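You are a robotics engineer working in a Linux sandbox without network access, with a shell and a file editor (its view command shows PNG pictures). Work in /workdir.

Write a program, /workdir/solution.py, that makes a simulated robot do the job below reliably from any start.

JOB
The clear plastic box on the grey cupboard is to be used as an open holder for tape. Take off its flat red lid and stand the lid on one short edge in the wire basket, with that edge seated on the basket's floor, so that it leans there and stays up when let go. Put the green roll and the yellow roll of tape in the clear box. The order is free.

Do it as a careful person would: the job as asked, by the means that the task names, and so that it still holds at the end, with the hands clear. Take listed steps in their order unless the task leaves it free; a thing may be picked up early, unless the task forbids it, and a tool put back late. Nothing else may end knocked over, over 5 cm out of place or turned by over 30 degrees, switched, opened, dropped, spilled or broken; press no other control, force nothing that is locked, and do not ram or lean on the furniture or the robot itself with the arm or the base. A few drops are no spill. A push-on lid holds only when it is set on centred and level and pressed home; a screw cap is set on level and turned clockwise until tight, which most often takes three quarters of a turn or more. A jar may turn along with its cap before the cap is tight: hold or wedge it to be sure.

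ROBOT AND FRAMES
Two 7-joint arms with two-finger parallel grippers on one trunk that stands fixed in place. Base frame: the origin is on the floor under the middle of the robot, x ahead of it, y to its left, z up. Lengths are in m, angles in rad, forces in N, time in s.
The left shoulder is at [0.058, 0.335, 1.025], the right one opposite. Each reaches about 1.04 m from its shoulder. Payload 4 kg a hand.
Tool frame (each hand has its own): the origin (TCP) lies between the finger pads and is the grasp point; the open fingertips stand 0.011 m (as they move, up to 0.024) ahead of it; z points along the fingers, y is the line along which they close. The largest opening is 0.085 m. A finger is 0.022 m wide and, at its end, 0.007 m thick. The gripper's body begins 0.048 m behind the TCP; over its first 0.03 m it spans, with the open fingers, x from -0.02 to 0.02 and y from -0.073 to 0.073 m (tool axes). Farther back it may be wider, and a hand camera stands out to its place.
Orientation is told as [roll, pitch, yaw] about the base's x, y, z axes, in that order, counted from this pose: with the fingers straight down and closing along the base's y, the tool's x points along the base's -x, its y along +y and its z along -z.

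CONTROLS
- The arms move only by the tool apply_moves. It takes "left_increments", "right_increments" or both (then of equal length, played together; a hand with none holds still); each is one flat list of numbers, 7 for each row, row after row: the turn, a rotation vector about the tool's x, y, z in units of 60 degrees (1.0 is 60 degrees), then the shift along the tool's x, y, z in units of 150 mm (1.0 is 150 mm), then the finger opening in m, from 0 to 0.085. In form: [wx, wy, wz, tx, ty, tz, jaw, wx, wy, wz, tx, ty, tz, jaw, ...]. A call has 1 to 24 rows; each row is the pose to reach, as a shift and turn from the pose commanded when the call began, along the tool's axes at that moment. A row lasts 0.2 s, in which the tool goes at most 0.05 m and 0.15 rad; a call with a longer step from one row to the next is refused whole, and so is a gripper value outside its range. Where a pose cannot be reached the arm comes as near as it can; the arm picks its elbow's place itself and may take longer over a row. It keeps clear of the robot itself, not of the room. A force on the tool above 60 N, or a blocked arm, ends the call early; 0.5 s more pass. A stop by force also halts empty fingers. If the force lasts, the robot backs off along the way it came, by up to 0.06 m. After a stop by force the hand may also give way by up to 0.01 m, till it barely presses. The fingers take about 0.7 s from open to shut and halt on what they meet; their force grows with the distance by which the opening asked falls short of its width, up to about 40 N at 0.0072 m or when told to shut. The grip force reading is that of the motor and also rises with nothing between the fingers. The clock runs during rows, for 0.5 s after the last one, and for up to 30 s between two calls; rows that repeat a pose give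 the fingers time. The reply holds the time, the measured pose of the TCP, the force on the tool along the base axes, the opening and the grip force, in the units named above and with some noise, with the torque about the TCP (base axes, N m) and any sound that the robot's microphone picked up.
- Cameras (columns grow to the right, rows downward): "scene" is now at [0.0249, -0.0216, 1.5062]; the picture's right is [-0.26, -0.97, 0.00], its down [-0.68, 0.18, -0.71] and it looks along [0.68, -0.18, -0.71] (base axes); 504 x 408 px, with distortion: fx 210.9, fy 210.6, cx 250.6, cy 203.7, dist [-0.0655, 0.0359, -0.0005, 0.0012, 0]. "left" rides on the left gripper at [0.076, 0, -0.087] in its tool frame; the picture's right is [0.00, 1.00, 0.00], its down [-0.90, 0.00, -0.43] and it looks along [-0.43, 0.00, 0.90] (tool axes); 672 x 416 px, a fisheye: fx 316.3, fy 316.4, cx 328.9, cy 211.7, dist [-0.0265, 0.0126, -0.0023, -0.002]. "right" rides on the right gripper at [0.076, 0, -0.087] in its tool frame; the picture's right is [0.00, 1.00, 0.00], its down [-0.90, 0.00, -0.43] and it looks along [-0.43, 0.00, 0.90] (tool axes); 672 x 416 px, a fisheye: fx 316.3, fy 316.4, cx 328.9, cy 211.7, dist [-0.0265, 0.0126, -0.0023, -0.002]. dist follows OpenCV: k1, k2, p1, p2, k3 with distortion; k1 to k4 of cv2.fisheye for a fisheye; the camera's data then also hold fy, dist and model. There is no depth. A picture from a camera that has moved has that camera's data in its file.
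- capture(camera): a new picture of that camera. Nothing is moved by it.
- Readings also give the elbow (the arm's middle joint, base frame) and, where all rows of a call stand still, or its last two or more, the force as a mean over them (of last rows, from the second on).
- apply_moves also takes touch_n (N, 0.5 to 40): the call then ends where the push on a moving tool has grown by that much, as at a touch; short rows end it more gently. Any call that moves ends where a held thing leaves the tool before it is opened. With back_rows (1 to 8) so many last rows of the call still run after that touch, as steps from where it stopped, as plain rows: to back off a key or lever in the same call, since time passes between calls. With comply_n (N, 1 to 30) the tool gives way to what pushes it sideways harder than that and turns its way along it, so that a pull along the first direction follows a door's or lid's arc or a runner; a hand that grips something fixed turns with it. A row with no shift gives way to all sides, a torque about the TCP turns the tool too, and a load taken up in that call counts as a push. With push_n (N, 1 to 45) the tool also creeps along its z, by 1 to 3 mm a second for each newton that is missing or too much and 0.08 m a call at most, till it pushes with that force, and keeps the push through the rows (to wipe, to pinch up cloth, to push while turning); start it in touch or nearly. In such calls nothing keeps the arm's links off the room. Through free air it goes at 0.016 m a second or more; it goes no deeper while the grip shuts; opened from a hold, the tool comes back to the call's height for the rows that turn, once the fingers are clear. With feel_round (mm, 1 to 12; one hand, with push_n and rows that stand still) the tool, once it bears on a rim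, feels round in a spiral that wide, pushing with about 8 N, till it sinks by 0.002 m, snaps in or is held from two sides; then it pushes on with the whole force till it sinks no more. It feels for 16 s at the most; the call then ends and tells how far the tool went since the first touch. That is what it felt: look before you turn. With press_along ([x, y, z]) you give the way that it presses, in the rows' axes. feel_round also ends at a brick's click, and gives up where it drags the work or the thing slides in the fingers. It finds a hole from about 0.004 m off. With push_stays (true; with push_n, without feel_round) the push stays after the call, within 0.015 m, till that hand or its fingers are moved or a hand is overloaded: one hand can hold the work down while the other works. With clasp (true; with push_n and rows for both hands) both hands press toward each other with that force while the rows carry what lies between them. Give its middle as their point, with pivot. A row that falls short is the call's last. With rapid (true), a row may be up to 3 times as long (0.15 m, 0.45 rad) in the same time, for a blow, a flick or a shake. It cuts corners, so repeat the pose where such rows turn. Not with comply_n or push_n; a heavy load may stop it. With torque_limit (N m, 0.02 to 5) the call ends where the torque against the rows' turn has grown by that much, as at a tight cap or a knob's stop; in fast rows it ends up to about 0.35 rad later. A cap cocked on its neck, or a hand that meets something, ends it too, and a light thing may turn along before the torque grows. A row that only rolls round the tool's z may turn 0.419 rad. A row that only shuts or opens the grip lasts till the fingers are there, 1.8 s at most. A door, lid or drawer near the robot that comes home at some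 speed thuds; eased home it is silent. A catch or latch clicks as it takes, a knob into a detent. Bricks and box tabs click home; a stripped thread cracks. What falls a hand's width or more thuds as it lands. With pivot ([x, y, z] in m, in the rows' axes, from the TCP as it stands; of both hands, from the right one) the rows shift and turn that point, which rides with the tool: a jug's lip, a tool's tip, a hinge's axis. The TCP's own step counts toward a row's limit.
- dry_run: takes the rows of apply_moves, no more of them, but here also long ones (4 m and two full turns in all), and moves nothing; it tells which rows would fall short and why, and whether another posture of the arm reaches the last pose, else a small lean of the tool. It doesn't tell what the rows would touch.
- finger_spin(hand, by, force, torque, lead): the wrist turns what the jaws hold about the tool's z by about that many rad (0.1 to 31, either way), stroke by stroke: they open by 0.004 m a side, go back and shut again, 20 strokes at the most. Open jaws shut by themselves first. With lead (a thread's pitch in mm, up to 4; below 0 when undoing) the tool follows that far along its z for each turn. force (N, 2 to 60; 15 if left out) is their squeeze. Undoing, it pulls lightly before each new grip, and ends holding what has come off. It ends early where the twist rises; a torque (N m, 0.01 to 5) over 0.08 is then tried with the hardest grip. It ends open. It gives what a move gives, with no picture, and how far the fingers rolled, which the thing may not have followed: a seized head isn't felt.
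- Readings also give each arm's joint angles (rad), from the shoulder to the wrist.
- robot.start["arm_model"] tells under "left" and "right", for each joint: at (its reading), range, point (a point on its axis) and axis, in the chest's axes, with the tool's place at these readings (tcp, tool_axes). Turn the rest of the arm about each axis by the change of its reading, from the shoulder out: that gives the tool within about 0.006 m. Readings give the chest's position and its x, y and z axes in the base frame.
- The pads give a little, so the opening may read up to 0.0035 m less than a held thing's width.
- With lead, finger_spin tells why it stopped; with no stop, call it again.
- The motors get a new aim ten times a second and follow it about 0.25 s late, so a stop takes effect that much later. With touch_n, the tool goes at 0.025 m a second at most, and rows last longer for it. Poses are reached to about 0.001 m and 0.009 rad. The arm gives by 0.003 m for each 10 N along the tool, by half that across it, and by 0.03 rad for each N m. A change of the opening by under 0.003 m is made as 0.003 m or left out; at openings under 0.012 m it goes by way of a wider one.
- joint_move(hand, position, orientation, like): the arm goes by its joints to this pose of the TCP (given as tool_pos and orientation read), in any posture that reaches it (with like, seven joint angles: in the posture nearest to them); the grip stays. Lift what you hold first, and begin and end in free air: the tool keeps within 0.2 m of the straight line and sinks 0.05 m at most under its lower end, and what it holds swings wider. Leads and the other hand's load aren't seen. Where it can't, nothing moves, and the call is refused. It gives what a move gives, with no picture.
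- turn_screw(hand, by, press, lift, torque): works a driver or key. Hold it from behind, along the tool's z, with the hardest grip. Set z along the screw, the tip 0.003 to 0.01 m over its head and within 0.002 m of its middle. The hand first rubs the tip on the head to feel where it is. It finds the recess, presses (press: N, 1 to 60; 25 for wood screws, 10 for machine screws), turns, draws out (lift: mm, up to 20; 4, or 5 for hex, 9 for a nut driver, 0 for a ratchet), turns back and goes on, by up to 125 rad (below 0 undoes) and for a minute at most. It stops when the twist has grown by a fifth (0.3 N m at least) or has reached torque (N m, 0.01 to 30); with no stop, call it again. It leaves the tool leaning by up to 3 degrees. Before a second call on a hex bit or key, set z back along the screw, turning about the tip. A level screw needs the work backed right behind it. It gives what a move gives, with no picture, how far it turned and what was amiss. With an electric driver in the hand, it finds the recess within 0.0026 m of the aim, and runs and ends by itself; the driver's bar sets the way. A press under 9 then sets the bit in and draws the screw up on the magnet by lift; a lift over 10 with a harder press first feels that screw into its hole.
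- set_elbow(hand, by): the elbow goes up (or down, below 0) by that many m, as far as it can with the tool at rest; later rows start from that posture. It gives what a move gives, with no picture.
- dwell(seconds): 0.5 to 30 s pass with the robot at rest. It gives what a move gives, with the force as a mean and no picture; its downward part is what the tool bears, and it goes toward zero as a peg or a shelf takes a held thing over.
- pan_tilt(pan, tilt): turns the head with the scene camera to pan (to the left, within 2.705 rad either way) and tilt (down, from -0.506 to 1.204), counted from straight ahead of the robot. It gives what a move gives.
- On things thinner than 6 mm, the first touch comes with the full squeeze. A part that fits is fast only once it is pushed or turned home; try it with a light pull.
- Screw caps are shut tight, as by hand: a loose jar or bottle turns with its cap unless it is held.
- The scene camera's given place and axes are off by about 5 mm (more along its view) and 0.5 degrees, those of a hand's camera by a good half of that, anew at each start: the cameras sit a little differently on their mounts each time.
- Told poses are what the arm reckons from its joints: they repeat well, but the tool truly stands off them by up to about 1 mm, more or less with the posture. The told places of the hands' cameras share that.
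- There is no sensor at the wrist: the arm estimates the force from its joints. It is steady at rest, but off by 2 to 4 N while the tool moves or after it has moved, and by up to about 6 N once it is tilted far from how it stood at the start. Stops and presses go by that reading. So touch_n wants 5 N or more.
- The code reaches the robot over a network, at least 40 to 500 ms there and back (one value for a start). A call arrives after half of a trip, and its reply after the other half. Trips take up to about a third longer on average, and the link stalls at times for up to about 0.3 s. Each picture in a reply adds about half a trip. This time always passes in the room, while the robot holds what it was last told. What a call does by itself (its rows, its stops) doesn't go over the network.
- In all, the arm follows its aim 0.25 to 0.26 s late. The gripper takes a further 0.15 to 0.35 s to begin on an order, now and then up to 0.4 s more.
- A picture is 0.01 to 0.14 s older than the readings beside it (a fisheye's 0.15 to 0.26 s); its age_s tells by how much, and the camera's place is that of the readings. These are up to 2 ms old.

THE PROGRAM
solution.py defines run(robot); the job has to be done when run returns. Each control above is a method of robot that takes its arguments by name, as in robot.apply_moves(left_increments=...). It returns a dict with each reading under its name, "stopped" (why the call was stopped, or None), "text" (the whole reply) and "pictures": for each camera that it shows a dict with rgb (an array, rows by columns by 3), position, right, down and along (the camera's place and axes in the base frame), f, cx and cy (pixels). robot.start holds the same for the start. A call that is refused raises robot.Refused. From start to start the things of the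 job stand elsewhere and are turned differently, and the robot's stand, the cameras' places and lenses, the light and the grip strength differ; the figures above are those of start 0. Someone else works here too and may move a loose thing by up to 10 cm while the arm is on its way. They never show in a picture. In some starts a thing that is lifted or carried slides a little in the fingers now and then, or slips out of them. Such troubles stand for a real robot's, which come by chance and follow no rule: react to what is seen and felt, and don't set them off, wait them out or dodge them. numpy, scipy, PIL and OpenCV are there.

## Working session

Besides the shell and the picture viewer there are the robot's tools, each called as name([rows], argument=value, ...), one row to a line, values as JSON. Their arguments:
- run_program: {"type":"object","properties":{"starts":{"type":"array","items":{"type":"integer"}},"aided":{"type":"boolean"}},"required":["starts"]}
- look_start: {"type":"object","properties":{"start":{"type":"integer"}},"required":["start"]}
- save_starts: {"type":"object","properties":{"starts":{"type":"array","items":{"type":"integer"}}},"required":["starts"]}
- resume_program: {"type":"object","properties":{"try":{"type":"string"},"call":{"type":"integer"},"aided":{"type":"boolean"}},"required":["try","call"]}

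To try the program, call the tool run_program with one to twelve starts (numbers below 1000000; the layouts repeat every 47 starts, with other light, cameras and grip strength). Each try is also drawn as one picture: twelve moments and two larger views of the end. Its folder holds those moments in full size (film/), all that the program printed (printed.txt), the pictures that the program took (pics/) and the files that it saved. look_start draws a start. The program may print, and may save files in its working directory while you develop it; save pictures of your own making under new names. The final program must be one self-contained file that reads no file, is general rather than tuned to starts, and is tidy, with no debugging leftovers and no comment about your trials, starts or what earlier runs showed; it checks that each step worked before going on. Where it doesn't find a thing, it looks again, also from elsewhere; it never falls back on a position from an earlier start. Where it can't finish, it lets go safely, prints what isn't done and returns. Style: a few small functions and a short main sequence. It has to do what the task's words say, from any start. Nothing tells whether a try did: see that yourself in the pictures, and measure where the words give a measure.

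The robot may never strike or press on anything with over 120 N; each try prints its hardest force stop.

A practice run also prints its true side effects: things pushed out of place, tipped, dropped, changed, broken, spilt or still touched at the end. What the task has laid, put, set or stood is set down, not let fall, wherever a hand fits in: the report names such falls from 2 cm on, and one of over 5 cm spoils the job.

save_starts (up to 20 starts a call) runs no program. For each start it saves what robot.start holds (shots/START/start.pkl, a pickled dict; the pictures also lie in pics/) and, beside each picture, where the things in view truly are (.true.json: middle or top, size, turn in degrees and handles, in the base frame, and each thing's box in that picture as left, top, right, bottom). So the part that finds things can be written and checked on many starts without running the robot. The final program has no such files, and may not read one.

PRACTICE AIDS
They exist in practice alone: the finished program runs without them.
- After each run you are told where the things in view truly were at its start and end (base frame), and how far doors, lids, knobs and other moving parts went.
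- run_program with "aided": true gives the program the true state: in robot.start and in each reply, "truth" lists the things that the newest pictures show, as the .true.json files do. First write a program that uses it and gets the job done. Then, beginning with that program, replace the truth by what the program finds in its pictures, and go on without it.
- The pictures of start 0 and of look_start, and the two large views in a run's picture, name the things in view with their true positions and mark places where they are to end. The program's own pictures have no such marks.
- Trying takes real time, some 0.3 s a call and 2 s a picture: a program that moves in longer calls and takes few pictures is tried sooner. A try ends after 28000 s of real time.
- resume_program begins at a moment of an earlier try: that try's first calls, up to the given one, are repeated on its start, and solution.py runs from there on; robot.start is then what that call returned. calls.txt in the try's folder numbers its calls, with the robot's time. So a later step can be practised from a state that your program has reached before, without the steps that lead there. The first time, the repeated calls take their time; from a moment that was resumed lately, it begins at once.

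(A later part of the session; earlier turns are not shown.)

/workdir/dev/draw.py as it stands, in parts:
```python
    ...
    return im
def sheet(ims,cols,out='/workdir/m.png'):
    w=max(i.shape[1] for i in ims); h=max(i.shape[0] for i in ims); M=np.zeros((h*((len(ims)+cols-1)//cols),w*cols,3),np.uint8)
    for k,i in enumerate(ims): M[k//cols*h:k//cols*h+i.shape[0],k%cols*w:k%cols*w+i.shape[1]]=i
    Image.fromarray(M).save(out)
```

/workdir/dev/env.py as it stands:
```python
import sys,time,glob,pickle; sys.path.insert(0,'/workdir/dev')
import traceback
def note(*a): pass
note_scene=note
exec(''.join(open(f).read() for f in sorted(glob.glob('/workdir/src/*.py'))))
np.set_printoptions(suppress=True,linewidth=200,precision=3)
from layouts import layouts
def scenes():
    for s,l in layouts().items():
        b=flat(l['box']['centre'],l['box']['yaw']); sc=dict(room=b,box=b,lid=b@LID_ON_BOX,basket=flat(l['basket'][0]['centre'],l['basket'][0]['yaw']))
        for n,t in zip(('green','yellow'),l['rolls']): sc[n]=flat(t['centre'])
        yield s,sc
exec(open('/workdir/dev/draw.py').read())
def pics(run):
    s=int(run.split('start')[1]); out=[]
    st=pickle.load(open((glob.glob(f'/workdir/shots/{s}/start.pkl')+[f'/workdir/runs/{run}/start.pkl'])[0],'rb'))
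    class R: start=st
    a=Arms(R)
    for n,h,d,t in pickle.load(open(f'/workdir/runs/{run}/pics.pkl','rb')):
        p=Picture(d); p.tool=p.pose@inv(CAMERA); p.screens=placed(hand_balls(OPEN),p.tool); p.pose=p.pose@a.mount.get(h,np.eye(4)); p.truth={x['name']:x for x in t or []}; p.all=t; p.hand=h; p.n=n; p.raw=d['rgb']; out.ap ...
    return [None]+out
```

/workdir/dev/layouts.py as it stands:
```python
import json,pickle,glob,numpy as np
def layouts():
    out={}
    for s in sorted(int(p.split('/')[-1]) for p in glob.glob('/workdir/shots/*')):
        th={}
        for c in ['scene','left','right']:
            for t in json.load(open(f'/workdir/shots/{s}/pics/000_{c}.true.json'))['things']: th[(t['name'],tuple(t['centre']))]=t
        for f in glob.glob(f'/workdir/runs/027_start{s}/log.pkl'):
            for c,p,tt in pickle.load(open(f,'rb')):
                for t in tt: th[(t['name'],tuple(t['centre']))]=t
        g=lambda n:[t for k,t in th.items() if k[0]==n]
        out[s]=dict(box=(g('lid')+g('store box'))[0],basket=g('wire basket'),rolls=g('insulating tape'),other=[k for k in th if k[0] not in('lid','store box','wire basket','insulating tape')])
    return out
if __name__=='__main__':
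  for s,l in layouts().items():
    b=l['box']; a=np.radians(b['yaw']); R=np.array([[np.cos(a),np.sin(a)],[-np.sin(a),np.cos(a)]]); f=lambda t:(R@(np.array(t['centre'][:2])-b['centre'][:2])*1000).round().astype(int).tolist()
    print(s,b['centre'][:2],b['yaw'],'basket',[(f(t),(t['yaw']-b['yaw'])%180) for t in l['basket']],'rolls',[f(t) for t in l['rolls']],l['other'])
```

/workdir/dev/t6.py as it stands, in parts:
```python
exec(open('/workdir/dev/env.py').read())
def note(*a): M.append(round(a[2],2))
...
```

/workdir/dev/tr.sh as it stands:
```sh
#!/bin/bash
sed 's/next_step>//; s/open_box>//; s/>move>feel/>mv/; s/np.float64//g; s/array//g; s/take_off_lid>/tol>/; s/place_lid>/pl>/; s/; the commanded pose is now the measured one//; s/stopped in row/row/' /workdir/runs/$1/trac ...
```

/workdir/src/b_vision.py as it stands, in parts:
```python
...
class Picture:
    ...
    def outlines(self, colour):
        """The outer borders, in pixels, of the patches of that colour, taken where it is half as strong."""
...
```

```bash
cd /workdir && dev/tr.sh 038_start22 150 | grep -v "survey>look\|picture" | sed -n '1,200p' | awk 'NR<=28 || /#/ || /STOP/ || /move_roll/ || /tape/' | cut -c1-170 | head -130
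```

```text
# fit spot 1.0 (([0.798 , 0.0916, 0.868 ]), (49.1), ([ 0., -0.,  1.]))
     = store box [0.802, 0.086, 0.83] y49.0 t0 [0.8, 0.861]
     = lid [0.802, 0.086, 0.859] y49.0 t0 [0.851, 0.868]
     = wire basket [0.876, 0.22, 0.83] y-131.0 t0 [0.8, 0.86]
     = insulating tape [0.941, 0.14, 0.809] y66.0 t0 [0.8, 0.819]
     = insulating tape [0.506, -0.013, 0.809] y150.0 t0 [0.8, 0.819]
# fit spot 0.899 (([0.9393, 0.1439, 0.8   ]), (136.9), ([-0., -0.,  1.]))
# fit spot 0.855 (([ 0.5075, -0.0111,  0.8   ]), (72.9), ([-0., -0.,  1.]))
# fit spot 1.0 (([0.8015, 0.0891, 0.868 ]), (49.1), ([0., 0., 1.]))
# fit spot_all 2.127 (([0.8731, 0.2225, 0.8   ]), (49.0), ([0., 0., 1.]))
# SCENE green[132, -72, 0]y88z1.00 yellow[-268, 152, 0]y24z1.00 lid[0, -4, 68]y-0z1.00 basket[148, 29, 0]y-0z1.00 box[0, -4, 0]y-0z1.00 missing 
# shove box right [-24.7487  24.7487   0.       0.       0.      21.0015]
9 t22.8 set_aside>shove>rest>rise>mv left p[0.6441,0.2222,1.0441] F[2.2,0.3,-2.0] w0.0851 g0.0
10 t28.7 set_aside>shove>rest>swing left p[0.5369,0.5425,1.1475] F[1.3,-0.7,-0.9] w0.0851 g0.1
11 t29.8 set_aside>shove>grip right p[0.4572,-0.1063,1.0309] F[2.3,-1.3,-2.9] w0.0851 g0.1
12 t30.8 set_aside>shove>travel>rise>mv right p[0.4568,-0.1067,1.0438] F[2.9,-0.9,-6.3] w0.0851 g0.1
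13 t38.7 set_aside>shove>travel>swing right p[0.7329,0.0099,1.0493] F[3.4,-2.7,-5.5] w0.0851 g0.1
14 t40.1 set_aside>shove>travel>mv right p[0.7331,0.0098,0.8999] F[3.3,-2.6,-2.8] w0.0851 g0.0
15 t44.9 set_aside>shove>mv right p[0.755,0.0367,0.8283] F[1.6,-2.1,-4.2] w0.0851 g0.0
16 t46.4 set_aside>shove>mv right p[0.7676,0.0498,0.8211] F[2.9,-4.4,-2.2] w0.0851 g0.2
17 t48.3 set_aside>shove>grip right p[0.7678,0.0499,0.8215] F[4.3,-3.5,-2.6] w0.0776 g32.6
18 t50.8 set_aside>shove>mv right p[0.7488,0.0369,0.8219] F[1.6,-2.8,-2.5] w0.0776 g32.3
     = store box [0.767, 0.084, 0.831] y69.0 t1 [0.8, 0.862]
     = lid [0.767, 0.084, 0.86] y69.0 t1 [0.851, 0.869]
19 t52.2 set_aside>shove>grip right p[0.7488,0.0371,0.8219] F[2.3,-1.5,-0.8] w0.0851 g0.0
20 t54.9 set_aside>shove>mv right p[0.7303,-0.0119,0.8995] F[2.0,-2.2,-3.0] w0.0851 g0.1
21 t56.3 set_aside>shove>rise>mv right p[0.73,-0.0115,1.0496] F[4.1,-3.5,-1.2] w0.0851 g0.1
22 t57.4 set_aside>shove>grip right p[0.7302,-0.0117,1.0491] F[4.4,-3.9,-0.5] w0.0851 g0.0
# fit spot 0.922 (([0.9394, 0.1437, 0.8   ]), (168.7), ([0., 0., 1.]))
# fit spot 0.881 (([ 0.5072, -0.0109,  0.8   ]), (70.0), ([0., 0., 1.]))
# fit spot 1.0 (([0.7663, 0.087 , 0.868 ]), (69.1), ([0., 0., 1.]))
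# fit spot_all 2.187 (([0.8729, 0.2217, 0.8   ]), (49.0), ([0., 0., 1.]))
# SCENE green[132, -68, 0]y120z1.00 yellow[-268, 157, 0]y21z1.00 lid[-25, 25, 68]y20z1.00 basket[147, 33, 0]y-0z1.00 box[-25, 25, 0]y20z1.00 missing 
# roll plan green left 0.062 -0.766 -0.766 [-0.     -0.      1.     -0.1556 -0.1191 -0.    ]
31 t74.9 set_aside>move_roll>rest>rise>mv right p[0.4598,-0.1086,1.0433] F[2.3,-0.9,-5.7] w0.0851 g0.1
32 t80.8 set_aside>move_roll>rest>swing right p[0.5715,-0.2258,1.1478] F[2.6,-2.3,-3.1] w0.0851 g0.0
33 t81.8 set_aside>move_roll>travel>rise>mv left p[0.6475,0.2205,1.0447] F[3.1,-0.3,-0.8] w0.0851 g0.0
34 t87.6 set_aside>move_roll>travel>swing left p[0.9053,0.1509,1.0434] F[1.4,0.3,-1.2] w0.0851 g0.1
35 t89.3 set_aside>move_roll>travel>mv left p[0.9327,0.1477,0.9043] F[2.7,-0.4,-0.8] w0.0851 g0.1
# fit follow 1.0 (([0.9414, 0.1417, 0.8   ]), (169.9), ([0., 0., 1.]))
38 t91.8 set_aside>move_roll>pick_roll>grip left p[0.933,0.1478,0.905] F[2.4,-0.5,-0.8] w0.0851 g0.0
39 t96.1 set_aside>move_roll>pick_roll>mv left p[0.9349,0.1461,0.8243] F[0.4,1.1,-0.3] w0.0851 g0.0
40 t98.2 set_aside>move_roll>pick_roll>grip left p[0.9352,0.1459,0.8248] F[0.7,0.4,-0.9] w0.0612 g32.6
41 t99.3 set_aside>move_roll>carry>mv left p[0.9351,0.1449,0.8545] F[0.6,-0.3,-1.9] w0.0612 g32.4
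     = insulating tape [0.942, 0.14, 0.839] y67.0 t0 [0.83, 0.849]
42 tNone set_aside>move_roll>carry left every row is in reach
43 t102.5 set_aside>move_roll>carry>mv left p[0.8158,-0.0948,0.9043] F[2.4,0.1,-3.0] w0.0612 g32.9
     = insulating tape [0.822, -0.101, 0.889] y57.0 t0 [0.879, 0.899]
44 t106.5 set_aside>move_roll>feel left p[0.8161,-0.096,0.8248] F[3.2,0.3,0.2] w0.0612 g32.7
     = insulating tape [0.822, -0.102, 0.81] y57.0 t0 [0.8, 0.819]
     = insulating tape [0.506, -0.013, 0.809] y150.0 t0 [0.8, 0.819]
45 t107.9 set_aside>move_roll>grip left p[0.8159,-0.0958,0.8242] F[2.8,-0.1,-0.7] w0.0652 g0.0
46 t109.2 set_aside>move_roll>grip left p[0.8159,-0.0958,0.8243] F[3.0,0.0,-0.6] w0.0743 g0.0
47 t111.6 set_aside>move_roll>mv left p[0.8162,-0.0956,0.9043] F[2.7,0.2,-1.2] w0.0743 g0.0
48 t113.2 set_aside>move_roll>rise>mv left p[0.8157,-0.0958,1.0435] F[1.1,0.4,-1.4] w0.0743 g0.1
49 t114.7 set_aside>move_roll>grip left p[0.8159,-0.0956,1.0444] F[1.1,0.7,-1.6] w0.0851 g0.3
# fit spot 0.988 (([ 0.8214, -0.0966,  0.8   ]), (119.2), ([0., 0., 1.]))
# fit spot 0.906 (([ 0.5073, -0.0108,  0.8   ]), (83.9), ([0., 0., 1.]))
# fit spot 1.0 (([0.7664, 0.0871, 0.868 ]), (69.1), ([0., 0., 1.]))
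# fit spot_all 2.155 (([0.8728, 0.2232, 0.8   ]), (49.0), ([0., 0., 1.]))
# SCENE yellow[-268, 157, 0]y35z1.00 lid[-24, 25, 68]y20z1.00 basket[148, 34, 0]y-0z1.00 box[-24, 25, 0]y20z1.00 green[-127, -137, 0]y70z1.00 missing 
# fit follow 0.887 (([0.7659, 0.0852, 0.868 ]), (69.3), ([0., 0., 1.]))
# fit follow 1.0 (([0.766 , 0.0879, 0.907 ]), (69.1), ([0.01, 0.02, 1.  ]))
# handover [-0.04  0.1   0.15] [-0.8284 -0.5601  0.    ] [0. 0. 1.] [0.0785]
# fit follow 0.797 (([0.6993, 0.1205, 0.9502]), (-145.1), ([0.01, 0.01, 1.  ]))
# gauge [ 2.4  2.7  0.5  0.9 -0.3  0.7]
# handover [-0.04  0.1   0.15] [-0.8284 -0.5601  0.    ] [0. 0. 1.] [0.0399]
# fit follow 0.942 (([0.7011, 0.1244, 0.9504]), (-145.5), ([ 0.01, -0.02,  1.  ]))
# gauge [-1.3  0.7  1.  -1.4 -0.2  0.4]
# fit follow 0.958 (([0.9001, 0.2457, 1.0014]), (-63.2), ([ 0.98, -0.15,  0.16]))
# gauge [-0.4 -0.2  0.6  0.4  0.  -1.4]
# fit sight_basket 2.103 (([0.8749, 0.2226, 0.8   ]), (49.5), ([0., 0., 1.]))
132 t283.4 pl>stand_lid>feel left p[0.8666,0.2327,0.9603] F[4.4,0.1,-1.0] w0.0164 g33.2 STOP row 16 (left hand): the force on the tool changed by as m
# fit follow 1.0 (([0.9018, 0.2445, 0.9024]), (-45.9), ([ 0.97, -0.21,  0.15]))
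# gauge [-1.6 -1.  -0.7 -1.2  0.1  1.7]
# INBASKET felt [  38.6  -12.7   21.3 -121.2    9.   -10.3]
# INBASKET seen [  36.2  -15.8   20.3 -120.     8.8  -12.2]
# fit follow 0.998 (([0.9016, 0.2442, 0.9024]), (-45.8), ([ 0.97, -0.21,  0.15]))
# INBASKET open [  35.7  -15.3   20.3 -120.     8.7  -12. ]
# fit spot 1.0 (([ 0.8213, -0.0963,  0.8   ]), (131.2), ([ 0., -0.,  1.]))
# fit spot 0.897 (([ 0.5074, -0.011 ,  0.8   ]), (69.8), ([0., 0., 1.]))
# fit follow 0.744 (([0.9007, 0.2456, 0.9023]), (-48.8), ([ 0.97, -0.19,  0.16]))
# fit spot_all 0.916 (([0.766 , 0.0879, 0.8   ]), (68.1), ([0., 0., 1.]))
# SCENE yellow[-268, 157, 0]y21z1.00 basket[149, 32, 0]y0z1.00 box[-24, 26, 0]y19z1.00 green[-127, -136, 0]y82z1.00 lid[183, 28, 102]y-98z0.16 missing
# roll plan green right 0.019 -0.914 -0.909 [-0.2079 -0.1361  0.9686  0.036   0.      0.0117]
158 t319.1 move_roll>rest>rise>mv left p[0.6477,0.2197,1.0447] F[2.9,-1.7,-1.6] w0.0851 g0.1
159 t325.1 move_roll>rest>swing left p[0.5373,0.5425,1.1483] F[-0.8,-0.3,0.5] w0.0851 g0.1
160 t326.0 move_roll>travel>rise>mv right p[0.4611,-0.1084,1.0435] F[2.6,-2.4,-5.6] w0.0851 g0.1
161 t331.9 move_roll>travel>swing right p[0.8174,-0.1188,1.0441] F[2.8,-0.4,-3.5] w0.0851 g0.1
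162 t333.4 move_roll>travel>mv right p[0.819,-0.1185,0.9087] F[2.2,-0.9,-4.6] w0.0851 g0.1
# fit follow 1.0 (([ 0.822 , -0.1014,  0.8   ]), (132.7), ([ 0., -0.,  1.]))
165 t336.4 move_roll>pick_roll>grip right p[0.819,-0.1184,0.9091] F[2.5,-1.8,-3.8] w0.038 g0.0
166 t340.5 move_roll>pick_roll>mv right p[0.8202,-0.1242,0.8292] F[1.0,0.9,-2.1] w0.038 g0.1
167 t342.1 move_roll>pick_roll>grip right p[0.8202,-0.1242,0.8297] F[1.5,-0.8,-2.2] w0.0173 g32.3
168 t343.6 move_roll>carry>mv right p[0.8202,-0.1235,0.9004] F[3.6,0.3,-3.0] w0.0 g25.3 STOP row 3 (right hand): the held thing left the tool X{'stopp
     = insulating tape [0.822, -0.098, 0.809] y46.0 t0 [0.8, 0.819]
# TROUBLE the right hand did not get there: row 3 (right hand): the held thing left the tool
# fit spot 0.988 (([ 0.8213, -0.0926,  0.8   ]), (116.2), ([ 0., -0.,  1.]))
# fit spot 0.829 (([ 0.5072, -0.011 ,  0.8   ]), (82.1), ([0., 0., 1.]))
# fit follow 0.739 (([0.9001, 0.2452, 0.9029]), (-48.8), ([ 0.97, -0.19,  0.15]))
# fit spot_all 0.935 (([0.766 , 0.0879, 0.8   ]), (68.1), ([0., 0., 1.]))
# SCENE yellow[-268, 157, 0]y33z1.00 basket[149, 32, 0]y0z1.00 box[-24, 26, 0]y19z1.00 lid[183, 28, 103]y-98z0.15 green[-124, -134, 0]y67z1.00 missing
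# roll plan green right 0.019 -0.914 -0.909 [-0.2079 -0.1361  0.9686  0.036   0.      0.0117]
185 t380.8 move_roll>rest>rise>mv left p[0.6474,0.2205,1.0438] F[3.4,0.3,-0.9] w0.0851 g0.0
186 t385.7 move_roll>rest>swing left p[0.5372,0.5426,1.1482] F[-0.1,-0.5,-0.1] w0.0851 g0.0
187 t386.7 move_roll>travel>rise>mv right p[0.4597,-0.1082,1.0436] F[2.8,-0.2,-5.7] w0.0851 g0.1
188 t392.5 move_roll>travel>rest>swing right p[0.572,-0.2263,1.1476] F[1.7,-1.3,-4.3] w0.0851 g0.0
189 t394.5 move_roll>travel>swing right p[0.5719,-0.2265,1.1474] F[2.0,-1.1,-4.1] w0.0851 g0.1 UNLIKE[0.3, 1.0, -0.2, 0.3, 0.3, 1.4, -0.2]
190 t398.0 move_roll>travel>swing right p[0.815,-0.1154,1.0436] F[0.5,0.0,-3.0] w0.0851 g0.1
191 t399.4 move_roll>travel>mv right p[0.8174,-0.1149,0.9091] F[2.4,0.0,-4.6] w0.0851 g0.1
# fit follow 1.0 (([ 0.822 , -0.0974,  0.8   ]), (116.3), ([ 0., -0.,  1.]))
194 t402.7 move_roll>pick_roll>grip right p[0.8176,-0.1153,0.9097] F[1.1,0.1,-3.3] w0.038 g0.1
195 t407.0 move_roll>pick_roll>mv right p[0.8179,-0.1187,0.8297] F[0.6,-0.2,-1.5] w0.038 g0.1
196 t408.6 move_roll>pick_roll>grip right p[0.8179,-0.1187,0.83] F[0.6,-0.3,-1.6] w0.018 g33.1
197 t410.6 move_roll>carry>mv right p[0.818,-0.1186,0.8981] F[0.5,-1.2,-5.0] w0.018 g32.9
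     = insulating tape [0.822, -0.096, 0.878] y47.0 t0 [0.868, 0.888]
198 tNone move_roll>carry right every row is in reach
```

```bash
cd /workdir && dev/tr.sh 038_start22 150 | grep -v "survey>look" | sed -n '/^198 /,$p' | cut -c1-170 | head -40; echo ==== 20;  dev/tr.sh 038_start20 160 | grep -v "survey>look" | grep "#\|STOP\|PIC\|stand_lid\|= lid" | sed -n '/handover/,$p' | head -70
```

```text
198 tNone move_roll>carry right every row is in reach
199 t414.2 move_roll>carry>mv right p[0.7734,0.0936,0.9171] F[1.8,-1.8,-3.5] w0.018 g32.7
     = insulating tape [0.78, 0.119, 0.902] y37.0 t15 [0.882, 0.922]
     = insulating tape [0.506, -0.013, 0.809] y150.0 t0 [0.8, 0.819]
201 tNone move_roll>box_is_there>picture right PIC27
# fit box_is_there 0.457 (([0.768, 0.085, 0.8  ]), (68.1), ([0., 0., 1.]))
202 t420.2 move_roll>feel right p[0.7726,0.0931,0.836] F[1.7,-0.8,-1.9] w0.018 g33.2
     = insulating tape [0.779, 0.119, 0.821] y37.0 t15 [0.801, 0.841]
203 t421.6 move_roll>grip right p[0.7734,0.0929,0.8361] F[2.0,-0.5,-2.9] w0.022 g0.1
     = insulating tape [0.782, 0.119, 0.813] y36.0 t0 [0.804, 0.823]
204 t423.1 move_roll>grip right p[0.7734,0.093,0.8361] F[1.9,-0.5,-2.9] w0.0308 g0.1
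205 t425.5 move_roll>mv right p[0.773,0.0941,0.9158] F[2.7,-1.0,-4.5] w0.0308 g0.1
206 t427.0 move_roll>rise>mv right p[0.7337,0.0704,1.055] F[2.9,1.2,-3.6] w0.0308 g0.0
207 t428.8 move_roll>grip right p[0.7334,0.0706,1.0535] F[2.4,-1.4,-4.3] w0.0851 g0.0
215 tNone survey>picture left PIC28
217 tNone survey>picture right PIC29
# fit spot 0.5 (([1.1064, 0.4693, 0.8   ]), (48.2), ([-0.,  0.,  1.]))
# fit spot 0.625 (([1.0365, 0.4688, 0.8171]), (52.9), ([ 0.11, -0.93,  0.35]))
# fit follow 0.625 (([1.037 , 0.4686, 0.8169]), (53.4), ([ 0.1 , -0.94,  0.33]))
# fit spot 0.829 (([ 0.5072, -0.011 ,  0.8   ]), (74.4), ([0., 0., 1.]))
# fit follow 0.747 (([0.9001, 0.245 , 0.903 ]), (-50.4), ([ 0.97, -0.18,  0.16]))
# fit spot_all 0.92 (([0.766 , 0.0879, 0.8   ]), (68.1), ([0., 0., 1.]))
# SCENE yellow[-268, 157, 0]y25z1.00 basket[149, 32, 0]y0z1.00 box[-24, 26, 0]y19z1.00 lid[182, 28, 103]y-99z0.16 green[441, 71, 17]y4z0.33 missing 
# TROUBLE the green roll is out of reach
218 t457.8 let_go>feel left p[0.6472,0.2209,1.0441] F[2.7,-0.1,-1.4] w0.0851 g0.0
219 t458.9 let_go>grip left p[0.6472,0.2206,1.0437] F[2.9,-0.3,-1.3] w0.0851 g0.1
220 t459.9 let_go>feel right p[0.4606,-0.1086,1.0438] F[1.9,-2.4,-6.9] w0.0851 g0.1
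221 t461.0 let_go>grip right p[0.4605,-0.1086,1.0437] F[1.9,-2.5,-6.9] w0.0851 g0.1
227 tNone survey>picture left PIC30
229 tNone survey>picture right PIC31
# fit spot 0.5 (([1.0561, 0.4981, 0.8   ]), (47.3), ([ 0., -0.,  1.]))
# fit spot 0.625 (([1.0366, 0.4689, 0.8173]), (53.8), ([ 0.1 , -0.93,  0.34]))
# fit follow 0.625 (([1.0367, 0.4697, 0.8184]), (59.8), ([ 0.03, -0.95,  0.31]))
# fit spot 0.847 (([ 0.507, -0.011,  0.8  ]), (70.6), ([0., 0., 1.]))
# fit follow 0.742 (([0.9001, 0.245 , 0.9029]), (-48.8), ([ 0.97, -0.19,  0.15]))
# fit spot_all 0.929 (([0.766 , 0.0879, 0.8   ]), (68.1), ([0., 0., 1.]))
# SCENE yellow[-269, 157, 0]y22z1.00 basket[149, 32, 0]y0z1.00 box[-24, 26, 0]y19z1.00 lid[182, 28, 103]y-98z0.15 green[442, 72, 18]y11z0.31 missing 
# TROUBLE the green roll is out of reach
230 t470.4 let_go>feel left p[0.6467,0.2201,1.0437] F[2.8,0.2,-1.7] w0.0851 g0.1
231 t471.5 let_go>grip left p[0.6469,0.2203,1.0443] F[2.9,0.6,-1.8] w0.0851 g0.1
==== 20
# handover [-0.04  0.16  0.15] [-0.9895 -0.1446  0.    ] [0. 0. 1.] [0.078]
     = lid [0.694, -0.037, 0.94] y9.0 t0 [0.931, 0.949]
46 tNone pl>hand_over>picture left PIC6
48 tNone pl>hand_over>picture right PIC7
# fit follow 0.938 (([ 0.6931, -0.038 ,  0.951 ]), (-169.6), ([0.  , 0.02, 1.  ]))
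# gauge [ 0.1  3.4  0.9  1.  -0.2  2. ]
     = lid [0.694, -0.037, 0.942] y9.0 t0 [0.933, 0.951]
     = lid [0.766, -0.026, 0.998] y26.0 t81 [0.906, 1.09]
64 tNone pl>sight_basket>picture left PIC8
66 tNone pl>sight_basket>picture right PIC9
# fit follow 0.691 (([ 0.7736, -0.029 ,  1.0011]), (-153.2), ([ 0.97, -0.17,  0.15]))
# gauge [-0.4 -1.   0.1 -0.4  0.3 -0.9]
# fit sight_basket 1.868 (([ 0.7539, -0.0002,  0.8   ]), (135.5), ([0., 0., 1.]))
67 t151.8 pl>stand_lid>feel right p[0.7387,-0.0762,0.987] F[2.6,-1.5,2.6] w0.0163 g41.8
     = lid [0.765, -0.027, 0.94] y28.0 t81 [0.848, 1.032]
68 t154.6 pl>stand_lid>feel right p[0.7405,-0.0802,0.9564] F[3.0,-0.1,2.6] w0.0163 g42.0
     = lid [0.765, -0.03, 0.91] y31.0 t81 [0.817, 1.002]
69 t159.3 pl>stand_lid>feel right p[0.7466,-0.0798,0.9473] F[2.5,-1.7,2.8] w0.0163 g41.4 STOP row 19 (right hand): the force on the tool changed by as much as w
     = lid [0.766, -0.027, 0.901] y36.0 t81 [0.808, 0.993]
71 tNone pl>stand_lid>look>picture left PIC10
73 tNone pl>stand_lid>look>picture right PIC11
# fit follow 0.576 (([ 0.775 , -0.0283,  0.9035]), (-144.6), ([ 0.97, -0.18,  0.17]))
# TROUBLE the lid is not seen in the hand
76 t165.4 let_go>feel right p[0.7467,-0.0799,0.9471] F[2.7,-1.8,2.6] w0.0163 g41.6 STOP row 3 (right hand): the force on the tool changed by as much as was aske
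86 tNone survey>picture left PIC12
88 tNone survey>picture right PIC13
# fit spot 0.814 (([ 0.6742, -0.0652,  0.8   ]), (2.1), ([-0., -0.,  1.]))
# fit spot 0.833 (([ 0.5934, -0.1115,  0.8   ]), (164.2), ([0., 0., 1.]))
# fit spot 0.381 (([ 0.7974, -0.0841,  0.8   ]), (75.0), ([-0., -0., -1.]))
# fit spot 0.664 (([ 0.7881, -0.0579,  0.8645]), (91.5), ([ 0.44,  0.89, -0.12]))
# fit follow 0.376 (([ 0.7735, -0.0403,  0.9021]), (97.7), ([0.57, 0.82, 0.01]))
# fit spot_all 1.655 (([0.7155, 0.0327, 0.8   ]), (137.0), ([0., 0., 1.]))
# fit spot_all 0.788 (([ 0.8221, -0.1341,  0.8   ]), (38.2), ([0., 0., 1.]))
# SCENE green[-74, 147, 0]y-36z1.00 yellow[-166, 161, 0]y126z1.00 basket[19, 198, 0]y99z1.00 box[-1, 1, 0]y-0z1.00 missing {'lid'}
96 tNone survey>picture left PIC14
98 tNone survey>picture right PIC15
# fit spot 0.911 (([ 0.6737, -0.0659,  0.8   ]), (63.5), ([-0.,  0.,  1.]))
# fit spot 0.0 False
# fit spot 0.0 False
# fit spot 0.214 (([0.7912, 0.0547, 0.868 ]), (63.8), ([0., 0., 1.]))
# fit spot 0.727 (([ 0.764 , -0.0237,  0.9363]), (90.6), ([0.42, 0.9 , 0.1 ]))
# fit follow 0.474 (([ 0.7642, -0.0258,  0.9352]), (90.4), ([0.42, 0.9 , 0.1 ]))
# fit spot_all 0.563 (([ 1.1536, -0.119 ,  0.8   ]), (142.5), ([0., 0., 1.]))
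# fit spot_all 0.762 (([ 0.8219, -0.1355,  0.8   ]), (38.2), ([0., 0., 1.]))
# SCENE green[-74, 147, 0]y-36z1.00 yellow[-166, 161, 0]y126z1.00 basket[19, 198, 0]y99z1.00 box[-1, 1, 0]y-0z1.00 missing {'lid'}
106 tNone survey>picture left PIC16
108 tNone survey>picture right PIC17
# fit spot 0.916 (([ 0.6746, -0.0648,  0.8   ]), (17.2), ([-0.,  0.,  1.]))
# fit spot 0.871 (([ 0.5933, -0.1112,  0.8   ]), (20.0), ([-0.,  0.,  1.]))
# fit spot 0.258 (([ 0.7602, -0.006 ,  0.8   ]), (55.5), ([-0.,  0., -1.]))
# fit spot 0.567 (([ 0.7453, -0.0011,  0.8323]), (76.7), ([-0.22, -0.78,  0.58]))
# fit follow 0.359 (([0.7464, 0.0028, 0.9099]), (76.9), ([-0.11, -0.92,  0.38]))
# fit spot_all 0.815 (([ 0.602 , -0.0768,  0.8   ]), (151.0), ([0., 0., 1.]))
# fit spot_all 0.815 (([ 0.8227, -0.1349,  0.8   ]), (38.2), ([0., 0., 1.]))
# SCENE green[-74, 147, 0]y-36z1.00 yellow[-166, 161, 0]y126z1.00 basket[19, 198, 0]y99z1.00 box[-1, 1, 0]y-0z1.00 missing {'lid'}
# TROUBLE not found: lid
118 tNone survey>picture left PIC18
120 tNone survey>picture right PIC19
# fit spot 0.838 (([ 0.674 , -0.0654,  0.8   ]), (14.8), ([-0., -0.,  1.]))
# fit spot 0.826 (([ 0.5933, -0.1116,  0.8   ]), (163.3), ([0., 0., 1.]))
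# fit spot 0.401 (([ 0.7982, -0.0838,  0.8   ]), (75.6), ([-0.,  0., -1.]))
# fit spot 0.664 (([ 0.789 , -0.0577,  0.8633]), (91.7), ([ 0.44,  0.89, -0.12]))
# fit follow 0.373 (([ 0.7745, -0.0409,  0.9005]), (97.2), ([0.56, 0.83, 0.  ]))
# fit spot_all 1.631 (([0.715 , 0.0327, 0.8   ]), (137.0), ([0., 0., 1.]))
# fit spot_all 0.782 (([ 0.8221, -0.1341,  0.8   ]), (38.2), ([0., 0., 1.]))
# SCENE green[-74, 147, 0]y-23z1.00 yellow[-166, 161, 0]y125z1.00 basket[19, 199, 0]y99z1.00 box[-1, 1, 0]y-0z1.00 missing {'lid'}
128 tNone survey>picture left PIC20
130 tNone survey>picture right PIC21
# fit spot 0.893 (([ 0.6735, -0.0661,  0.8   ]), (57.9), ([-0.,  0.,  1.]))
# fit spot 0.0 False
```

```bash
cd /workdir && Q=1 dev/tr.sh 038_start1 200 | grep -v "survey>look\|picture" | grep "#\|STOP\|REFUSED\|pick_roll\|tape\|swing" | head -50; echo ==== 2;  dev/tr.sh 038_start2 160 | grep "#\|STOP" | grep -v "fit spot " | sed -n '/handover/,$p' | head -70; echo === 30;  dev/tr.sh 038_start30 160 | grep "#\|STOP\|= lid" | sed -n '/TROUBLE/,$p' | head -16
```

```text
# fit spot 1.0 (([0.6198, 0.5261, 0.868 ]), (89.9), ([ 0., -0.,  1.]))
     = insulating tape [0.438, 0.591, 0.809] y-157.0 t0 [0.8, 0.819]
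     = insulating tape [0.583, 0.378, 0.809] y-53.0 t0 [0.8, 0.819]
# fit spot 1.0 (([0.4388, 0.5909, 0.8   ]), (163.4), ([-0., -0.,  1.]))
# fit spot 0.911 (([0.5831, 0.3776, 0.8   ]), (150.5), ([ 0., -0.,  1.]))
# fit spot 1.0 (([0.6228, 0.5226, 0.868 ]), (90.0), ([0., 0., 1.]))
# fit spot_all 1.937 (([0.7541, 0.6643, 0.8   ]), (4.0), ([0., 0., 1.]))
# SCENE green[64, 181, 0]y74z1.00 yellow[-149, 36, 0]y61z1.00 lid[-3, -3, 68]y0z1.00 basket[138, -134, 0]y-86z1.00 box[-3, -3, 0]y0z1.00 missing 
# roll plan yellow left 0.019 -1.0 -1.0 [ 0.    0.    1.   -0.17  0.18 -0.  ]
10 t28.1 set_aside>move_roll>rest>swing right p[0.4679,-0.0042,1.1477] F[-0.5,0.3,-0.5] w0.0853 g0.0 q[0.7,0.2,0.0,1.3,-0.0,1.2,0.0]
12 t38.5 set_aside>move_roll>travel>swing left p[0.5617,0.3768,1.0413] F[1.6,0.8,1.2] w0.0853 g0.1 q[-0.3,0.5,-0.4,1.2,0.2,1.4,-1.6]
# fit follow 0.832 (([0.584 , 0.3775, 0.8   ]), (152.2), ([0., 0., 1.]))
16 t42.8 set_aside>move_roll>pick_roll>grip left p[0.5617,0.3782,0.9076] F[0.2,1.1,-0.3] w0.0384 g0.1 q[-0.3,0.6,-0.3,1.5,0.2,1.1,-1.7]
17 t46.9 set_aside>move_roll>pick_roll>mv left p[0.5622,0.3768,0.8269] F[-0.6,-0.2,1.6] w0.0384 g0.0 q[-0.3,0.7,-0.3,1.6,0.3,0.9,-1.7]
     = insulating tape [0.663, 0.335, 0.809] y-54.0 t0 [0.8, 0.819]
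18 t48.5 set_aside>move_roll>pick_roll>grip left p[0.5623,0.3769,0.8272] F[-0.2,-0.1,1.3] w0.0 g25.2 q[-0.3,0.7,-0.3,1.6,0.3,0.9,-1.7]
# TROUBLE the fingers missed the yellow roll
# fit spot 1.0 (([0.4393, 0.5912, 0.8   ]), (65.0), ([0., 0., 1.]))
# fit spot 0.977 (([0.6637, 0.3352, 0.8   ]), (139.1), ([-0.,  0.,  1.]))
# fit spot 1.0 (([0.6235, 0.5228, 0.868 ]), (90.0), ([0., 0., 1.]))
# fit spot_all 1.975 (([0.7559, 0.6642, 0.8   ]), (4.0), ([0., 0., 1.]))
# SCENE green[69, 183, 0]y-25z1.00 yellow[-187, -41, 0]y49z1.00 lid[0, -1, 68]y-0z1.00 basket[142, -133, 0]y-86z1.00 box[0, -1, 0]y-0z1.00 missing 
# roll plan yellow left 0.019 -1.0 -1.0 [ 0.      0.      1.     -0.2901 -0.1394 -0.    ]
34 t80.6 set_aside>move_roll>rest>swing right p[0.468,-0.0043,1.1475] F[1.5,1.0,-1.3] w0.0853 g0.0 q[0.7,0.2,-0.0,1.3,0.0,1.2,-0.0]
36 t88.1 set_aside>move_roll>travel>swing left p[0.6425,0.3357,1.0408] F[1.0,2.0,-0.2] w0.0853 g0.1 q[-0.1,0.7,-0.3,0.9,0.2,1.6,-1.6]
# fit follow 0.844 (([0.6639, 0.335 , 0.8   ]), (138.7), ([-0.,  0.,  1.]))
40 t92.5 set_aside>move_roll>pick_roll>grip left p[0.6423,0.3351,0.9078] F[0.9,0.7,-0.9] w0.0384 g0.1 q[-0.1,0.8,-0.2,1.2,0.2,1.2,-1.7]
41 t96.7 set_aside>move_roll>pick_roll>mv left p[0.6428,0.3356,0.8272] F[-0.6,1.2,-0.1] w0.0384 g0.0 q[-0.1,0.9,-0.2,1.3,0.2,1.0,-1.7]
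42 t98.1 set_aside>move_roll>pick_roll>grip left p[0.6423,0.3356,0.8271] F[0.1,1.0,0.0] w0.0167 g34.3 q[-0.1,0.9,-0.2,1.3,0.2,1.0,-1.7]
     = insulating tape [0.665, 0.334, 0.841] y-55.0 t0 [0.831, 0.85]
     = insulating tape [0.438, 0.591, 0.809] y-157.0 t0 [0.8, 0.819]
     = insulating tape [0.763, 0.232, 0.889] y-54.0 t0 [0.879, 0.899]
     = insulating tape [0.763, 0.233, 0.81] y-54.0 t0 [0.8, 0.819]
# fit spot 1.0 (([0.4396, 0.5913, 0.8   ]), (174.4), ([-0., -0.,  1.]))
# fit spot 1.0 (([0.7645, 0.2316, 0.8   ]), (146.8), ([-0.,  0.,  1.]))
# fit spot 1.0 (([0.6237, 0.523 , 0.868 ]), (90.0), ([-0.,  0.,  1.]))
# fit spot_all 1.952 (([0.756 , 0.6653, 0.8   ]), (3.5), ([0., 0., 1.]))
# SCENE green[69, 183, 0]y84z1.00 lid[0, -1, 68]y0z1.00 basket[143, -133, 0]y-87z1.00 box[0, -1, 0]y0z1.00 yellow[-291, -142, 0]y57z1.00 missing 
# shove box left [  0.      18.       0.       0.       0.     -21.0015]
61 t136.9 shove>rest>swing right p[0.4679,-0.0046,1.1483] F[0.3,0.1,-1.5] w0.0853 g0.0 q[0.7,0.2,-0.0,1.3,0.0,1.2,0.0]
64 t144.5 shove>travel>rest>swing left p[0.3139,0.7861,1.1479] F[0.8,-0.1,-1.3] w0.0853 g0.1 q[-1.1,0.3,0.0,1.3,-0.0,1.3,0.0]
65 t151.4 shove>travel>swing left p[0.3144,0.7858,1.1476] F[-0.5,1.2,-0.4] w0.0853 g0.1 q[-0.5,0.1,0.1,2.1,-1.5,-0.9,1.0] UNLIKE[0.4, 0.9, 0.2, 1.2, -2.2, -1.6, 1.1]
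66 t154.5 shove>travel>swing left p[0.6242,0.4176,1.049] F[-0.4,1.1,-1.3] w0.0853 g0.1 q[0.4,0.9,0.2,1.2,-2.1,-1.6,1.0]
# TROUBLE joint_move was refused: it found no way there; nothing moved
# TROUBLE joint_move was refused: it found no way there; nothing moved
# cpu 7.516
==== 2
# handover [-0.04  0.16  0.15] [-0.9802 -0.1983  0.    ] [0. 0. 1.] [0.078]
# fit follow 0.975 (([0.6435, 0.0647, 0.9543]), (-164.6), ([0.01, 0.07, 1.  ]))
# gauge [-1.2  1.   3.7  3.9 -0.6  4. ]
# fit follow 0.998 (([ 0.9526, -0.0176,  1.    ]), (161.3), ([ 0.97, -0.15,  0.16]))
# gauge [-1.1  1.2 -0.1  0.3  0.3 -1.5]
# fit sight_basket 2.25 (([0.96  , 0.0157, 0.8   ]), (93.5), ([0., 0., 1.]))
# fit follow 0.992 (([ 0.9561, -0.0197,  0.9018]), (174.6), ([ 0.97, -0.18,  0.16]))
# gauge [ 0.3  0.5 -0.2  0.4 -0.1  0. ]
# INBASKET felt [  38.4  -15.    19.2 -120.7    9.2  -10.8]
# INBASKET seen [  38.3  -14.4   19.4 -121.1    9.1  -10.7]
# fit follow 0.996 (([ 0.9565, -0.0171,  0.9014]), (166.4), ([ 0.97, -0.16,  0.19]))
# INBASKET open [  38.9  -15.2   19.2 -121.6   11.2   -9.7]
# fit follow 0.847 (([ 0.9581, -0.0158,  0.9016]), (167.0), ([ 0.97, -0.16,  0.19]))
# fit spot_all 0.823 (([ 0.7757, -0.0271,  0.8   ]), (41.4), ([0., 0., 1.]))
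# SCENE green[-87, 139, 0]y-24z1.00 yellow[-251, 77, 0]y87z1.00 basket[166, -88, 0]y52z1.00 box[-1, 2, 0]y-0z1.00 lid[144, -111, 102]y126z0.19 missing 
# roll plan green right 0.019 -0.99 -0.964 [-0.2079  0.      0.9781  0.036  -0.      0.0104]
# fit follow 0.789 (([0.62 , 0.018, 0.8  ]), (16.9), ([-0.,  0.,  1.]))
# fit box_is_there 0.417 (([ 0.7786, -0.0259,  0.8   ]), (41.4), ([0., 0., 1.]))
# fit follow 0.64 (([1.0608, 0.3162, 0.8174]), (46.0), ([ 0.11, -0.94,  0.32]))
# fit follow 0.834 (([ 0.9581, -0.0157,  0.9014]), (166.9), ([ 0.97, -0.16,  0.18]))
# fit spot_all 0.84 (([ 0.7757, -0.0271,  0.8   ]), (41.4), ([0., 0., 1.]))
# SCENE yellow[-251, 77, 0]y92z1.00 basket[166, -88, 0]y52z1.00 box[-1, 2, 0]y-0z1.00 lid[144, -111, 101]y125z0.18 green[440, 70, 17]y5z0.32 missing 
# TROUBLE the green roll is out of reach
# fit follow 0.25 (([0.641 , 0.1914, 0.8027]), (23.0), ([-0.3 , -0.87,  0.38]))
# fit follow 0.746 (([ 0.9582, -0.0159,  0.9011]), (166.9), ([ 0.97, -0.16,  0.19]))
# fit spot_all 0.842 (([ 0.7757, -0.0271,  0.8   ]), (41.4), ([0., 0., 1.]))
# SCENE yellow[-251, 76, 0]y90z1.00 basket[166, -88, 0]y52z1.00 box[-1, 2, 0]y-0z1.00 lid[144, -111, 101]y125z0.19 green[440, 70, 17]y5z0.32 missing {'green'}
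# fit follow 0.719 (([ 0.9576, -0.0174,  0.9021]), (165.2), ([ 0.96, -0.19,  0.19]))
# fit spot_all 0.91 (([ 0.7771, -0.0272,  0.8   ]), (41.4), ([0., 0., 1.]))
# SCENE yellow[-251, 76, 0]y90z1.00 basket[166, -88, 0]y52z1.00 box[-1, 2, 0]y-0z1.00 lid[144, -111, 101]y125z0.19 green[37, 3, 0]y5z1.00 missing 
# roll plan yellow right 0.019 -0.961 -0.98 [-0.1045 -0.1384  0.9848 -0.036  -0.      0.0094]
# fit follow 1.0 (([ 0.5376, -0.137 ,  0.8   ]), (131.8), ([0., 0., 1.]))
# fit box_is_there 0.441 (([ 0.7762, -0.0307,  0.8   ]), (39.4), ([0., 0., 1.]))
# fit follow 0.255 (([0.633 , 0.1799, 0.8062]), (73.8), ([ 0.18, -0.98,  0.07]))
# fit follow 0.429 (([ 0.7495, -0.051 ,  0.811 ]), (97.8), ([0.58, 0.32, 0.75]))
# fit follow 0.794 (([ 0.9579, -0.0155,  0.9016]), (167.2), ([ 0.97, -0.17,  0.19]))
# fit spot_all 0.797 (([ 0.7757, -0.0271,  0.8   ]), (41.4), ([0., 0., 1.]))
# SCENE basket[166, -88, 0]y52z1.00 box[-1, 2, 0]y-0z1.00 lid[144, -110, 102]y126z0.19 green[37, 3, 0]y5z1.00 yellow[-36, 2, 9]y-80z0.98 missing {'green', 'yell
# fit follow 0.405 (([ 0.7527, -0.0642,  0.8126]), (-0.9), ([ 0.1 , -0.95, -0.28]))
# fit follow 0.861 (([ 0.9565, -0.0152,  0.9019]), (166.6), ([ 0.97, -0.16,  0.19]))
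# fit spot_all 0.877 (([ 0.7763, -0.0279,  0.8   ]), (41.4), ([0., 0., 1.]))
# SCENE basket[166, -88, 0]y52z1.00 box[-1, 2, 0]y-0z1.00 lid[144, -110, 102]y126z0.19 green[41, 3, 0]y5z1.00 yellow[-36, 2, 9]y-80z0.98 missing {'yellow'}
# fit follow 0.936 (([ 0.9559, -0.0163,  0.9003]), (166.9), ([ 0.97, -0.16,  0.19]))
# fit spot_all 0.751 (([ 0.7763, -0.0279,  0.8   ]), (41.4), ([0., 0., 1.]))
# SCENE basket[166, -88, 0]y52z1.00 box[-1, 2, 0]y-0z1.00 lid[144, -110, 102]y126z0.19 green[41, 3, 0]y5z1.00 yellow[-36, -3, 0]y97z1.00 missing 
# cpu 21.276
=== 30
# TROUBLE the lid does not come off
39 t92.4 let_go>feel right p[0.7907,-0.1356,0.8203] F[0.1,-2.0,0.3] w0.0749 g35.1 STOP row 12 (right hand): the force on the tool changed by as much as was aske
     = lid [0.833, -0.104, 0.875] y39.0 t1 [0.865, 0.884]
     = lid [0.831, -0.105, 0.861] y43.0 t0 [0.852, 0.869]
# fit spot 0.919 (([ 0.6501, -0.037 ,  0.8   ]), (50.2), ([ 0., -0.,  1.]))
# fit spot 0.82 (([ 0.5899, -0.1707,  0.8   ]), (145.1), ([0., 0., 1.]))
# fit spot 1.0 (([ 0.8312, -0.1074,  0.868 ]), (42.4), ([-0., -0.,  1.]))
# fit spot_all 1.902 (([0.9241, 0.0159, 0.8   ]), (40.0), ([0., 0., 1.]))
# SCENE green[-95, 169, 0]y10z1.00 yellow[-227, 104, 0]y105z1.00 lid[-1, -1, 68]y3z1.00 basket[149, 34, 0]y0z1.00 box[-1, -1, 0]y3z1.00 missing 
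# fit follow 0.573 (([ 0.8305, -0.1038,  0.868 ]), (42.0), ([0., 0., 1.]))
# TROUBLE the box is no longer there
# fit spot 0.908 (([ 0.65  , -0.0367,  0.8   ]), (16.4), ([0., 0., 1.]))
# fit spot 0.837 (([ 0.5897, -0.1705,  0.8   ]), (148.7), ([ 0., -0.,  1.]))
# fit spot 1.0 (([ 0.8309, -0.1073,  0.868 ]), (42.5), ([-0., -0.,  1.]))
# fit spot_all 1.914 (([0.9233, 0.0153, 0.8   ]), (40.0), ([0., 0., 1.]))
# SCENE green[-95, 169, 0]y-23z1.00 yellow[-227, 104, 0]y109z1.00 lid[-1, -1, 68]y3z1.00 basket[148, 34, 0]y0z1.00 box[-1, -1, 0]y3z1.00 missing 
```

```bash
cd /workdir && cat dev/draw.py && cat > dev/v1.py <<'E'
exec(open('/workdir/dev/env.py').read())
def show(items,colours=('red',),cols=3):
    ims=[]
    for run,ks in items:
        P=pics(run)
        for k in ks:
            p=P[k]; im=np.array(p.raw).astype(np.uint8).copy()
            for c in colours:
                for o in p.outlines(c):
                    for x,y in o: cv2.circle(im,(int(round(x)),int(round(y))),0,(0,255,255),-1)
            cv2.putText(im,f'{run} {k} {p.hand}',(5,15),0,.5,(255,255,0),1); ims.append(cv2.resize(im,(672,416)))
    while len(ims)%cols: ims.append(ims[0]*0)
    cv2.imwrite('/workdir/m.png',np.vstack([np.hstack(ims[i:i+cols]) for i in range(0,len(ims),cols)])[...,::-1])
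E
python - <<'E'
exec(open('/workdir/dev/v1.py').read())
show([('038_start20',[8,9,10,11]),('038_start30',[8,9])])
E
```

```text
from PIL import Image
def crop(p,pts,parts=(),L=None,K=5,pad=14,size=None):
    lo=np.maximum(pts.min(0)-pad,0).astype(int); hi=(pts.max(0)+pad).astype(int)
    if size: K=size/max(hi-lo)
    im=np.clip(p.rgb[lo[1]:hi[1],lo[0]:hi[0]],0,255).astype(np.uint8); im=cv2.resize(im,None,fx=K,fy=K,interpolation=cv2.INTER_CUBIC)
    f=lambda q:((q-lo+.5)*K).astype(np.int32)
    for q in f(pts): cv2.circle(im,tuple(q.tolist()),1,(0,255,255),-1)
    for part in parts:
        W=apply(L,part); to=L[:3,3]-p.pose[:3,3]; F=inv(pose(p.pose[:3,3])@aim(heading(to),-np.degrees(np.arcsin(to[2]/norm(to))))); c=apply(F,W)
        v=ConvexHull(c[:,:2]/c[:,2:]).vertices; W=W[np.r_[v,v[0]]]; W=np.vstack([np.linspace(a,b,8) for a,b in zip(W,W[1:])])
        cv2.polylines(im,[f(p.pixels(W))],False,(255,255,0),1)
    return im
def sheet(ims,cols,out='/workdir/m.png'):
    w=max(i.shape[1] for i in ims); h=max(i.shape[0] for i in ims); M=np.zeros((h*((len(ims)+cols-1)//cols),w*cols,3),np.uint8)
    for k,i in enumerate(ims): M[k//cols*h:k//cols*h+i.shape[0],k%cols*w:k%cols*w+i.shape[1]]=i
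    Image.fromarray(M).save(out)
```

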